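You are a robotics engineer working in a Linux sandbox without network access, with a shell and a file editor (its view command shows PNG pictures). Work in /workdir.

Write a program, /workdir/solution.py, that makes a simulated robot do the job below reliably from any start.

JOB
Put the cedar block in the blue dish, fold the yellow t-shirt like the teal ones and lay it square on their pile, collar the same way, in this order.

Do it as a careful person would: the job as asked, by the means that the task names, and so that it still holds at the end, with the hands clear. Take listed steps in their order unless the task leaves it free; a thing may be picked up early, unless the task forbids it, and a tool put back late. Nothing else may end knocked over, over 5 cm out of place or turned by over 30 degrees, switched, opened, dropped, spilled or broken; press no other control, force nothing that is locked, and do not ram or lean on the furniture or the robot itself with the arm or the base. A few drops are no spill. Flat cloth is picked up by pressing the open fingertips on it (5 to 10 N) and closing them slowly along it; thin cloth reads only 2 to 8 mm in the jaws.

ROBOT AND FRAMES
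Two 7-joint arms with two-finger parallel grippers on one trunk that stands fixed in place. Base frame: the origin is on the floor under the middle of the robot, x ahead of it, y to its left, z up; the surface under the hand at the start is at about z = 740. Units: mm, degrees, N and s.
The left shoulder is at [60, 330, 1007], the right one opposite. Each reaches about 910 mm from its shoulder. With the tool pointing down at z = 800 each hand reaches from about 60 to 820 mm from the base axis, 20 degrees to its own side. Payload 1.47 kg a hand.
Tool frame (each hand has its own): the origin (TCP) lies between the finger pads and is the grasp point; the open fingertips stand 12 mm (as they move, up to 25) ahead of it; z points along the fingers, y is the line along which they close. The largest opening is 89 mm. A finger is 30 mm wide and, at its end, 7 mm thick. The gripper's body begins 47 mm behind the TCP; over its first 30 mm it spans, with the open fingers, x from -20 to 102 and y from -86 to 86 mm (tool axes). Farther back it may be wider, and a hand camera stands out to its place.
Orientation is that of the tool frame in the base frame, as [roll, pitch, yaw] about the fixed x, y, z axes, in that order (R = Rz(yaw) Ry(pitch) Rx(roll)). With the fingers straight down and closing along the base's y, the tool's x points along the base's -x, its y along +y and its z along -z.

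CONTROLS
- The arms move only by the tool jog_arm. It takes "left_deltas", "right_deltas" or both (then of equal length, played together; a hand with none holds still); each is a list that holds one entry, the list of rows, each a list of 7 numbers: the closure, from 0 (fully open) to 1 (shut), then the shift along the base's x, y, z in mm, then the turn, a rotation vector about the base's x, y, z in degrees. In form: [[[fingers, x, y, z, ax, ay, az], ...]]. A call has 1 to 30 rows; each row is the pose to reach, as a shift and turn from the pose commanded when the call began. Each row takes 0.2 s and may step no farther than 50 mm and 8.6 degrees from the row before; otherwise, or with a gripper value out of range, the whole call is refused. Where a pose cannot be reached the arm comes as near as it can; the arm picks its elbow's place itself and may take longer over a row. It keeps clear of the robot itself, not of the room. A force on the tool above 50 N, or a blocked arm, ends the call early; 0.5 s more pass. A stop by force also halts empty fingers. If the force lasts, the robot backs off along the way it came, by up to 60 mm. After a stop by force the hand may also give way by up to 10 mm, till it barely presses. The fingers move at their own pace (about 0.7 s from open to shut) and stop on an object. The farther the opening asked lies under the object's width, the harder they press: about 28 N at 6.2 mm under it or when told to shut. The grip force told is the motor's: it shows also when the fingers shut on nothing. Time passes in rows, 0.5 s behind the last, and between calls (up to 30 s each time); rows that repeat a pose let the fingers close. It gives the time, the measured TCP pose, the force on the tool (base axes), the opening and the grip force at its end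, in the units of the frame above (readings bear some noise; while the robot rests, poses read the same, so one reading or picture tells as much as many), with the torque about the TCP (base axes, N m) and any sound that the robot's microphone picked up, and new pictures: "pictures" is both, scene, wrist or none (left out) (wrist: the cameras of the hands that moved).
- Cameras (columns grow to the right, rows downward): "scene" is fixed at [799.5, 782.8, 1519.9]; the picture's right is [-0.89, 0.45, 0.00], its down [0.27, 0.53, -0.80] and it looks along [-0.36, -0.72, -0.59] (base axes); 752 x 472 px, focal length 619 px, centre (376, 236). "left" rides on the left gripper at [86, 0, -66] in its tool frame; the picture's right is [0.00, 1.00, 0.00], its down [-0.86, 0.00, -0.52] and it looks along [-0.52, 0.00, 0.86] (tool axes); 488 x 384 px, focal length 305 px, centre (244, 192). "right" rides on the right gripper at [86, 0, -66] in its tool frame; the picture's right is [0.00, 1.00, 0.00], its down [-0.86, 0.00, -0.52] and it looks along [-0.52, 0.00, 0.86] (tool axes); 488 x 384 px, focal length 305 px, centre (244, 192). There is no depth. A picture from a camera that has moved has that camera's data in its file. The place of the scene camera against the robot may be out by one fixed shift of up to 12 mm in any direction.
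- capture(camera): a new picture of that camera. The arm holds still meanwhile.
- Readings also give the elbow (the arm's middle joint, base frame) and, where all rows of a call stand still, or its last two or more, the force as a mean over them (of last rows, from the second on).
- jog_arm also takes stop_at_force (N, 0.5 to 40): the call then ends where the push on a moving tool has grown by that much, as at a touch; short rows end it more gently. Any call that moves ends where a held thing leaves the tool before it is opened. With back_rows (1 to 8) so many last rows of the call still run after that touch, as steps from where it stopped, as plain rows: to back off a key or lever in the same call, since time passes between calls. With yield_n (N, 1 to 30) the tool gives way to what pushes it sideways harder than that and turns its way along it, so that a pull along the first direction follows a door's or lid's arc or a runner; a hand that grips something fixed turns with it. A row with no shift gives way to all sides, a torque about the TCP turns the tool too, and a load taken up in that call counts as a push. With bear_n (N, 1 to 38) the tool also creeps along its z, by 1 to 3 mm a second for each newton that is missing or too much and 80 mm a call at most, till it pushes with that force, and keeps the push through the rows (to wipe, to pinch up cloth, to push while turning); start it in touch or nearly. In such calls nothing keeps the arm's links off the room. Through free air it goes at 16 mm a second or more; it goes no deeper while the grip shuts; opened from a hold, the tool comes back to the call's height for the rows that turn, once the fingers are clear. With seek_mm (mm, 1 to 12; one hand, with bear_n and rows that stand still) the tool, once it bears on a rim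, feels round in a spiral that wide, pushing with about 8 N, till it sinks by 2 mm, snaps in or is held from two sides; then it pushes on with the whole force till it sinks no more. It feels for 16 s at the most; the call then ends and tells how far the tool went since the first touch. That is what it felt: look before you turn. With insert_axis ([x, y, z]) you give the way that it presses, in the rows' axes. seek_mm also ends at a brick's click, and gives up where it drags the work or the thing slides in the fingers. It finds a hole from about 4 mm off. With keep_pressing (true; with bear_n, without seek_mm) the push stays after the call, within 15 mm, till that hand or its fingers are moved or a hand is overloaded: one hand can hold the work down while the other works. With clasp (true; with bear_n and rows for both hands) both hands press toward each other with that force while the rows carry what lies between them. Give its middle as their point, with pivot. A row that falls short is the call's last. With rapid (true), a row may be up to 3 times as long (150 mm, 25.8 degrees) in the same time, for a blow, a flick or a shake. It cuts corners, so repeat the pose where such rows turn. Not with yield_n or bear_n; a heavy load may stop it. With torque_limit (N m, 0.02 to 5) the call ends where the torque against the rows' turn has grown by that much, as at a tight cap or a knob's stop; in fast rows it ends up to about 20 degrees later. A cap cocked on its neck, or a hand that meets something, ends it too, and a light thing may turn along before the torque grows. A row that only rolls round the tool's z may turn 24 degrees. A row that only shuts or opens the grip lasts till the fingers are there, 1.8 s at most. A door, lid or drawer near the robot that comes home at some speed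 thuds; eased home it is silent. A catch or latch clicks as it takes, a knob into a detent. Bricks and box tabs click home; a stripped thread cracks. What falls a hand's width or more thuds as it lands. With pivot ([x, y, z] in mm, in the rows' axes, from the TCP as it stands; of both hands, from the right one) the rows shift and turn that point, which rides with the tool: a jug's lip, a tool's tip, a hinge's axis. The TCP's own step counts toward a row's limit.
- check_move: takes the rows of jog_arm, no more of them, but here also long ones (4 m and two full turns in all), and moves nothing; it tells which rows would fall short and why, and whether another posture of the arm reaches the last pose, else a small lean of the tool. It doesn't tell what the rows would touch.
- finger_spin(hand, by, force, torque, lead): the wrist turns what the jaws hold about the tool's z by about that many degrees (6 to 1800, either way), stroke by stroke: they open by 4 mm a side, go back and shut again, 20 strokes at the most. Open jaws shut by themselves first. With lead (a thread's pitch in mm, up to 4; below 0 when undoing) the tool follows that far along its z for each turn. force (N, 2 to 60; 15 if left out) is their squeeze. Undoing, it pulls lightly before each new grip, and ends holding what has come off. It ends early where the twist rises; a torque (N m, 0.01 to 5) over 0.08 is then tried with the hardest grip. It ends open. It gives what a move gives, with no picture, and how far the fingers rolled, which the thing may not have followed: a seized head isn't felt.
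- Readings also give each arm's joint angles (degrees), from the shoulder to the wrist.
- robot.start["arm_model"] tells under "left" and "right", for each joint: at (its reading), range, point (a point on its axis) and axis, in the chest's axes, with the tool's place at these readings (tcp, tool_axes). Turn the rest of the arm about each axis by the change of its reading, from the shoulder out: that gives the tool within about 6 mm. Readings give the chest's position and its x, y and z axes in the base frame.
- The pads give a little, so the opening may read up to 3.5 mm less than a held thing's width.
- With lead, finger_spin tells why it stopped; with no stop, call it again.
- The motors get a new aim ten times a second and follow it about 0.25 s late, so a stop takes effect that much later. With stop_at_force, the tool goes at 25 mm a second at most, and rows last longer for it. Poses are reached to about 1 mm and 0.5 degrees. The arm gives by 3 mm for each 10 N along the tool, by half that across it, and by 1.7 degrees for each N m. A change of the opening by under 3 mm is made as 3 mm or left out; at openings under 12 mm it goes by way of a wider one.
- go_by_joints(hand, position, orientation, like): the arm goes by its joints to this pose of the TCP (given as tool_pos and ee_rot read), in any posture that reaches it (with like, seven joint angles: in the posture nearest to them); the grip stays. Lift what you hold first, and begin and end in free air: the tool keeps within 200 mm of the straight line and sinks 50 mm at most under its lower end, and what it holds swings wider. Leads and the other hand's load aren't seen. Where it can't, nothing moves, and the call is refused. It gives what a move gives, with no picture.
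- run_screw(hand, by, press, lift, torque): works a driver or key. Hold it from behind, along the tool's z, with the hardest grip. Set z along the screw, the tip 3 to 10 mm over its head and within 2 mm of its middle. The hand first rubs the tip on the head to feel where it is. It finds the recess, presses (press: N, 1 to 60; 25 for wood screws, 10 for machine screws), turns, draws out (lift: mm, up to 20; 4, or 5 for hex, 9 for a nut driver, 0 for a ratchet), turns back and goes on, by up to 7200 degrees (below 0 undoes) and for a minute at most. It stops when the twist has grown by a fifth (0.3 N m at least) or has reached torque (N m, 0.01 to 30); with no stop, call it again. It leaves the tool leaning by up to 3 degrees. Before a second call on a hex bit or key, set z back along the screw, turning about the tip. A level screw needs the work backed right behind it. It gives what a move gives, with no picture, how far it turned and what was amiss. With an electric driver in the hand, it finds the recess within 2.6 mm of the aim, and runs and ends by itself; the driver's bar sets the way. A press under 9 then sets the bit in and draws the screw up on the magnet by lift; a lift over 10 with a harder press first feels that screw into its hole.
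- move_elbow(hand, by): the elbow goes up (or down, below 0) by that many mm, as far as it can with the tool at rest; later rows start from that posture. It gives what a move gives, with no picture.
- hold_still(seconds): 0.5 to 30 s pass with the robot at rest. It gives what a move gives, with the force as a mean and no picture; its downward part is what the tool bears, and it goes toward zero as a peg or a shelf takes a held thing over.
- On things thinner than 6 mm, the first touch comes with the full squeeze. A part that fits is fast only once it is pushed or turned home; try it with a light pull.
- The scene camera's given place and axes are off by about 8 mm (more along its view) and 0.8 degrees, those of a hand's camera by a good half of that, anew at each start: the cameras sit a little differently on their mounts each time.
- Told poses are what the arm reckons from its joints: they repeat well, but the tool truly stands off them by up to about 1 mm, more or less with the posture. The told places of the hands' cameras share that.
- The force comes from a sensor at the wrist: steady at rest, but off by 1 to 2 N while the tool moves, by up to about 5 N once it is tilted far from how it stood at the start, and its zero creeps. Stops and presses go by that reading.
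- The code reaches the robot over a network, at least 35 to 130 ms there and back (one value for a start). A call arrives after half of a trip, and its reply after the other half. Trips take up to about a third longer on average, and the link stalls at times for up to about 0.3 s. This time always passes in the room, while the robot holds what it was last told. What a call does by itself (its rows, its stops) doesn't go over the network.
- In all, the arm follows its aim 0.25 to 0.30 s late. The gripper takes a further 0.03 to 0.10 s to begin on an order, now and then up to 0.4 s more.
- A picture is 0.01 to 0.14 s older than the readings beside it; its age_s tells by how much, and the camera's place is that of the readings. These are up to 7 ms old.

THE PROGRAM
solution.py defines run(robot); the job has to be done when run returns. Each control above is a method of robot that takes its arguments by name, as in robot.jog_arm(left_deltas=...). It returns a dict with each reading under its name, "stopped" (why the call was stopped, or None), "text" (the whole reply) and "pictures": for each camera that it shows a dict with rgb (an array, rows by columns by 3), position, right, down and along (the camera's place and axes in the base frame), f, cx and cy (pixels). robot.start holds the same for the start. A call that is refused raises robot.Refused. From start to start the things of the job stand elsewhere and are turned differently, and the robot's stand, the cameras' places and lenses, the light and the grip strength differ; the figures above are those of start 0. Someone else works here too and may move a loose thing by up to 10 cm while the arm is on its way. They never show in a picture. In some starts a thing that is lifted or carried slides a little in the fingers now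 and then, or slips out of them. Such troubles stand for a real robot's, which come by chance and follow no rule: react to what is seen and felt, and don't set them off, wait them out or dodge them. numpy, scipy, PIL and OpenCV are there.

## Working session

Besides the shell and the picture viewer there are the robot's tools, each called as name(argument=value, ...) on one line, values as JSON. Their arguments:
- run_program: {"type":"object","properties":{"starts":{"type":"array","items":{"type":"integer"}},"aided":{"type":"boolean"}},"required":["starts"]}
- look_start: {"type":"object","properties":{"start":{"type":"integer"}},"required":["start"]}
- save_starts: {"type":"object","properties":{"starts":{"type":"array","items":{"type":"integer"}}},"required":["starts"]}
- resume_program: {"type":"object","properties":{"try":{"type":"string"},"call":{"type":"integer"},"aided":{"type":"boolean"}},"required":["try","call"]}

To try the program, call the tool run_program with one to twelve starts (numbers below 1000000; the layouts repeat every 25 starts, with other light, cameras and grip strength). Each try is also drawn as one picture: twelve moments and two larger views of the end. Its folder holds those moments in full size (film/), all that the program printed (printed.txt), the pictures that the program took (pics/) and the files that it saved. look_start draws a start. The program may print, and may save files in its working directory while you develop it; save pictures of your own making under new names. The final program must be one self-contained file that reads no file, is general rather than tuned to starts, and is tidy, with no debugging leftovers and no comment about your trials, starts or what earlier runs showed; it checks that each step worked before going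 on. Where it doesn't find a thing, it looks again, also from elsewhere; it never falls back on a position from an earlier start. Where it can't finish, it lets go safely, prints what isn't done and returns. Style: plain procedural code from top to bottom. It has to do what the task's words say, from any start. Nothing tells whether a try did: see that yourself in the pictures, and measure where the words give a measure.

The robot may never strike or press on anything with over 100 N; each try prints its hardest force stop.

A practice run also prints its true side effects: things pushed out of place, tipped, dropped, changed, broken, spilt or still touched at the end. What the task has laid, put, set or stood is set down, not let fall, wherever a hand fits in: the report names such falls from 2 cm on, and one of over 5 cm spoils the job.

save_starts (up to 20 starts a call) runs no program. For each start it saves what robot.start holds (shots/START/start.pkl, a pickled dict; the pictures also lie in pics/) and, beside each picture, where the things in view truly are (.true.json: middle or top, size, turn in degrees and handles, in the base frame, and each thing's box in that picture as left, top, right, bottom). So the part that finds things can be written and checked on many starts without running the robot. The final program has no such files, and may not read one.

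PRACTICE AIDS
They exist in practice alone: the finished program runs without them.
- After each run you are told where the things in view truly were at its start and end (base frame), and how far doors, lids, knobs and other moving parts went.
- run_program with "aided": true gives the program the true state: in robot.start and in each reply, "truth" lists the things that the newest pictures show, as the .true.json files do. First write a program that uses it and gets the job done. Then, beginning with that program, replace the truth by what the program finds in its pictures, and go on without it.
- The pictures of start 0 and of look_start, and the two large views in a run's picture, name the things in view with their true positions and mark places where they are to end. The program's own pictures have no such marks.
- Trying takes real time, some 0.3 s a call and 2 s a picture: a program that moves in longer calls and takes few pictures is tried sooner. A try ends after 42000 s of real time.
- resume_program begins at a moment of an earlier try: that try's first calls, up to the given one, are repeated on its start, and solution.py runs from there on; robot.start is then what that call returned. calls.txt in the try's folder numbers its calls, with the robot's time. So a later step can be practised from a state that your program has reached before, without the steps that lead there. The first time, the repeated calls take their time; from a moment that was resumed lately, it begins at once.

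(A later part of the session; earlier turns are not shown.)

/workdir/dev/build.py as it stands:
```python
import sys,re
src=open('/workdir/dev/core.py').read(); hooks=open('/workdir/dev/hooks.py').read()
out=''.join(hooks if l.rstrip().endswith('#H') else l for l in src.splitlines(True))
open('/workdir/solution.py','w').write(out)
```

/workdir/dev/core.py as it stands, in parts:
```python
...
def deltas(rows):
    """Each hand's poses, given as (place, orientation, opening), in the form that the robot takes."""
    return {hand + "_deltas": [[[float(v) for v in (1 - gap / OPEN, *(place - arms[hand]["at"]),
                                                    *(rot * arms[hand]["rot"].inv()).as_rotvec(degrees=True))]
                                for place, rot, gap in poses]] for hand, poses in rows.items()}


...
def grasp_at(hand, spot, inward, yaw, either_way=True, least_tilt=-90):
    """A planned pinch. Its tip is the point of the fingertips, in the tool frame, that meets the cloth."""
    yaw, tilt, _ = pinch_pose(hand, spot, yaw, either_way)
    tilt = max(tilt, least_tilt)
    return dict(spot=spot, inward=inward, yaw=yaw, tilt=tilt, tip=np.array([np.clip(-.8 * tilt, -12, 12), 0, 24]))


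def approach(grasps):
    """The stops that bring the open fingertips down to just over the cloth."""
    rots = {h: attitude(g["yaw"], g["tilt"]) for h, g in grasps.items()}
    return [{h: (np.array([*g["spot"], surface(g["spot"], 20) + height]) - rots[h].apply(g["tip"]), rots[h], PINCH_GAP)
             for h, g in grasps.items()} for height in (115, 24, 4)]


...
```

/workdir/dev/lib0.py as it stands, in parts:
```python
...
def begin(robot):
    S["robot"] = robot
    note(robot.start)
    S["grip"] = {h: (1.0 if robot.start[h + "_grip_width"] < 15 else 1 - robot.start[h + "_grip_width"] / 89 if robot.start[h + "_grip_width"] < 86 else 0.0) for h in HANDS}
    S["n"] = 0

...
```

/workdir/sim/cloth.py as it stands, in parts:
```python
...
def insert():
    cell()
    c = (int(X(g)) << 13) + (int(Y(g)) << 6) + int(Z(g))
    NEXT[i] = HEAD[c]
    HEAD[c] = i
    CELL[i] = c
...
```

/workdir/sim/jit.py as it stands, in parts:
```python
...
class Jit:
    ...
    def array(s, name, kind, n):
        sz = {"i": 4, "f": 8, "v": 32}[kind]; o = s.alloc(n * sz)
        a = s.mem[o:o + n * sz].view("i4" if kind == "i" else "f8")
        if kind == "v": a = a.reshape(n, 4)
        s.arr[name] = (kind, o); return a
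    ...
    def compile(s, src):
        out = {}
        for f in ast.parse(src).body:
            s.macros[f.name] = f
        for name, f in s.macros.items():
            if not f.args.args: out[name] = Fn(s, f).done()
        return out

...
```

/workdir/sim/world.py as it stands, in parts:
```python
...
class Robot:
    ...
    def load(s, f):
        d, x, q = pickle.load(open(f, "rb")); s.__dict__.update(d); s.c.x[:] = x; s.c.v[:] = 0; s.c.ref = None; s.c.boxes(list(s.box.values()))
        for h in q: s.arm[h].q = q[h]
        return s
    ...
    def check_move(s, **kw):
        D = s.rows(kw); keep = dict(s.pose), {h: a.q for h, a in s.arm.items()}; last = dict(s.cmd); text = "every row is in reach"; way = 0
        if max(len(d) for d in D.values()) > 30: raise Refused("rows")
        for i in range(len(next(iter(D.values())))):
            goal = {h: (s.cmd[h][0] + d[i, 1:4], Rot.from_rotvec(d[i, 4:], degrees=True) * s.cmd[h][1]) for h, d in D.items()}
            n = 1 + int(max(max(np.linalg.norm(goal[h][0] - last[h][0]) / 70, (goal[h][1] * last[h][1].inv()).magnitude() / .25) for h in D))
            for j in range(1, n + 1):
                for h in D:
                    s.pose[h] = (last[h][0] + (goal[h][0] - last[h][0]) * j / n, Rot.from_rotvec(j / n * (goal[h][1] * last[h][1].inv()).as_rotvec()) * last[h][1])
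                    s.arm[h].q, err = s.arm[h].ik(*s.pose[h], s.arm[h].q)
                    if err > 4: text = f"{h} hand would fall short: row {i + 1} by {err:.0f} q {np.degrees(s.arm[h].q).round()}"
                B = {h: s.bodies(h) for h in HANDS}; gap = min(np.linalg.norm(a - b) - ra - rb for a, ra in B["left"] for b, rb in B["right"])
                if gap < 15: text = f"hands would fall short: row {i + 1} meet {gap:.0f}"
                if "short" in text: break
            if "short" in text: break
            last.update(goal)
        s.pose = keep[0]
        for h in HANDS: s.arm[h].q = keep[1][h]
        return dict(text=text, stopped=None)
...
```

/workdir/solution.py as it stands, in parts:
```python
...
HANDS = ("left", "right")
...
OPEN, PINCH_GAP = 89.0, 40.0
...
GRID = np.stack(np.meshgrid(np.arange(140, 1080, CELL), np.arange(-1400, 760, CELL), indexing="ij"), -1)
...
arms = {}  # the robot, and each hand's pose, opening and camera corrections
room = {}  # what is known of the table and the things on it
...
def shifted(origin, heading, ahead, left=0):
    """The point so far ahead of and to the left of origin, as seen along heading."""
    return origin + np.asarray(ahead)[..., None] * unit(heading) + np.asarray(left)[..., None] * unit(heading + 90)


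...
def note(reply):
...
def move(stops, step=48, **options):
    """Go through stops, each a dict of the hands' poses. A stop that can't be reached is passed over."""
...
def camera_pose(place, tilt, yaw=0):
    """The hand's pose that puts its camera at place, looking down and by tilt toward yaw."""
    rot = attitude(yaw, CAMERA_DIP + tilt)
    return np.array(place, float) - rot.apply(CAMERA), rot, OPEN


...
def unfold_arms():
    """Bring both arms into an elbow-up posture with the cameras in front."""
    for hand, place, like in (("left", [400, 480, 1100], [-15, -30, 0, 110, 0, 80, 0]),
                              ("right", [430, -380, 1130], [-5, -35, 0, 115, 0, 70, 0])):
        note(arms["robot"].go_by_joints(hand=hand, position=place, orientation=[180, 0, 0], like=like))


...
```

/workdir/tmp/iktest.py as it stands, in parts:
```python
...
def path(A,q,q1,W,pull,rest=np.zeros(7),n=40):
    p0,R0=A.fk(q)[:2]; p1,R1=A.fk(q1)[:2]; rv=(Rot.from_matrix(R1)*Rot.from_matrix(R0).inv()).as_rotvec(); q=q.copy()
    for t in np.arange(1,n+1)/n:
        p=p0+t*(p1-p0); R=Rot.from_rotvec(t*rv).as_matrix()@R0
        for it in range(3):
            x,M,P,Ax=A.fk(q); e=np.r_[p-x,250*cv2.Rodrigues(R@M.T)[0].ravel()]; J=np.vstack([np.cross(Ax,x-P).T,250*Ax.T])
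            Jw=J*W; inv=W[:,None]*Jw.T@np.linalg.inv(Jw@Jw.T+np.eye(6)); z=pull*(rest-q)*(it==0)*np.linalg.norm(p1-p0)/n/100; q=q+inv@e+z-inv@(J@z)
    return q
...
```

View /workdir/tmp/a.png

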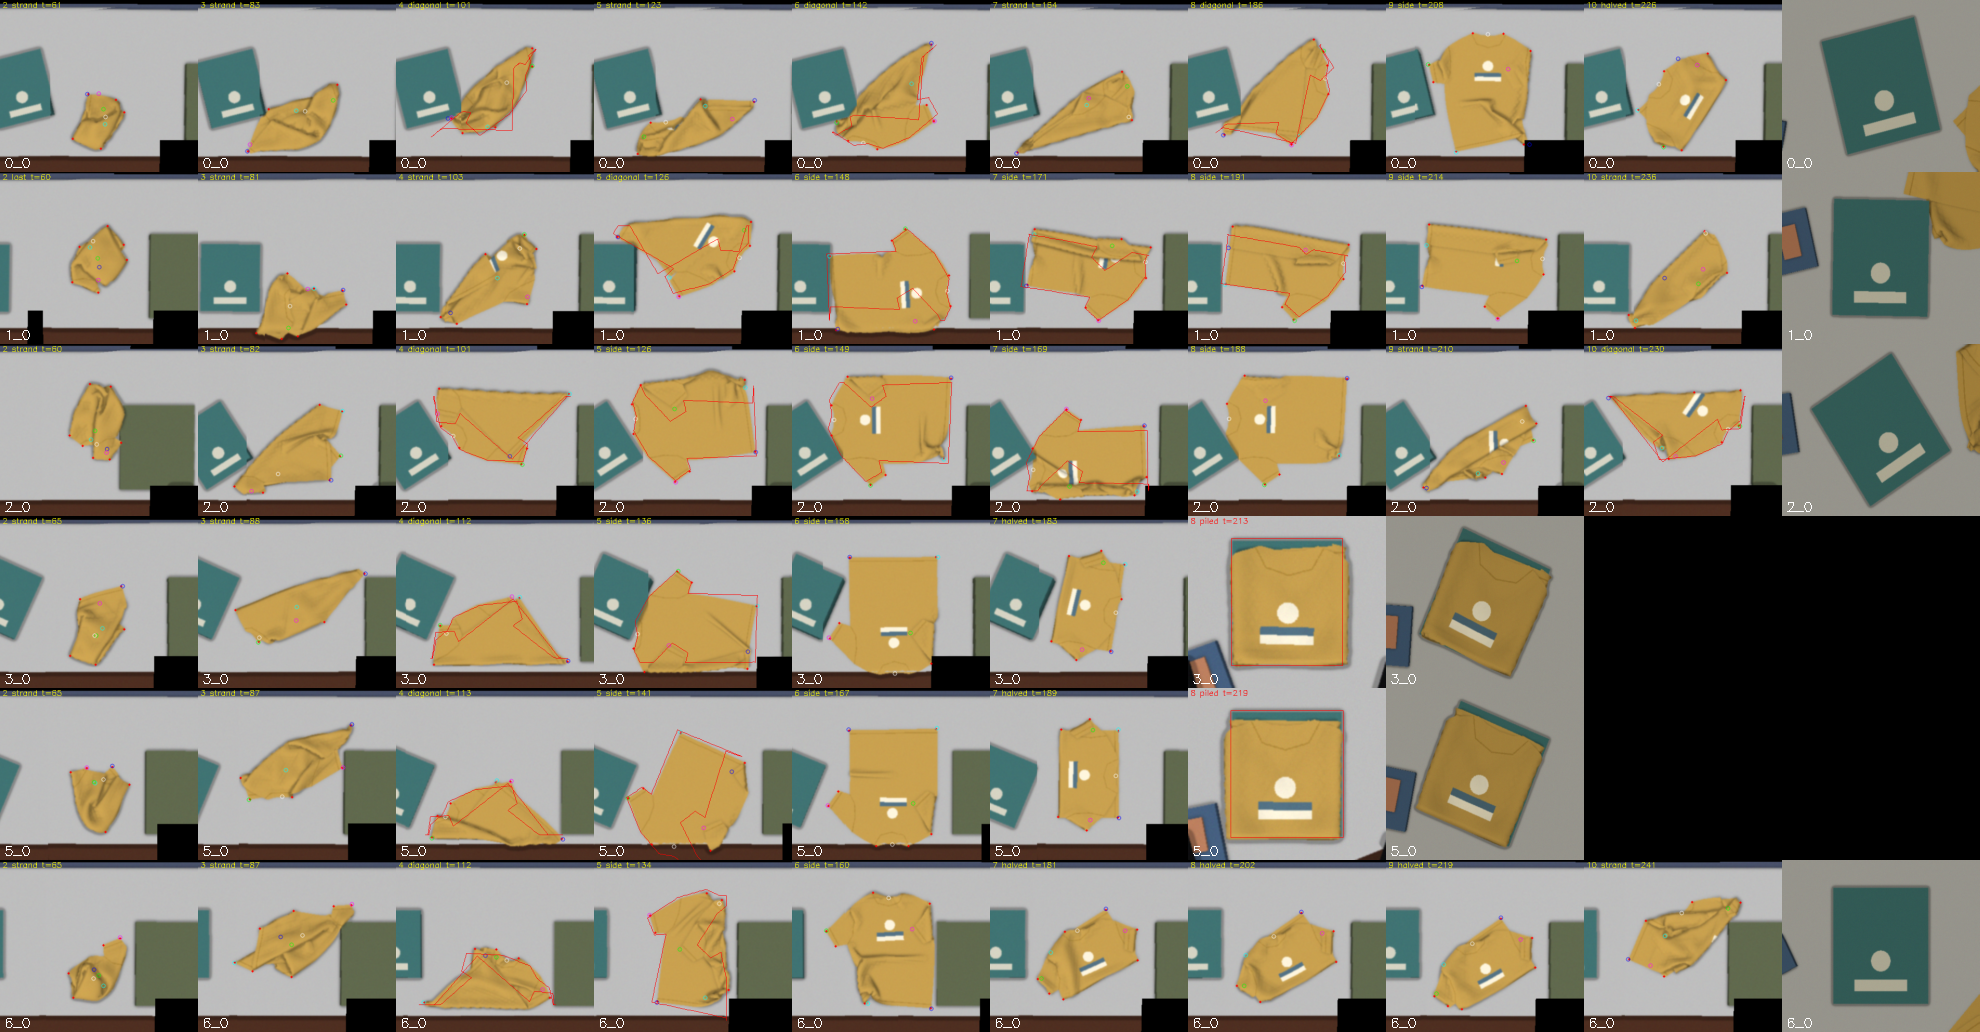

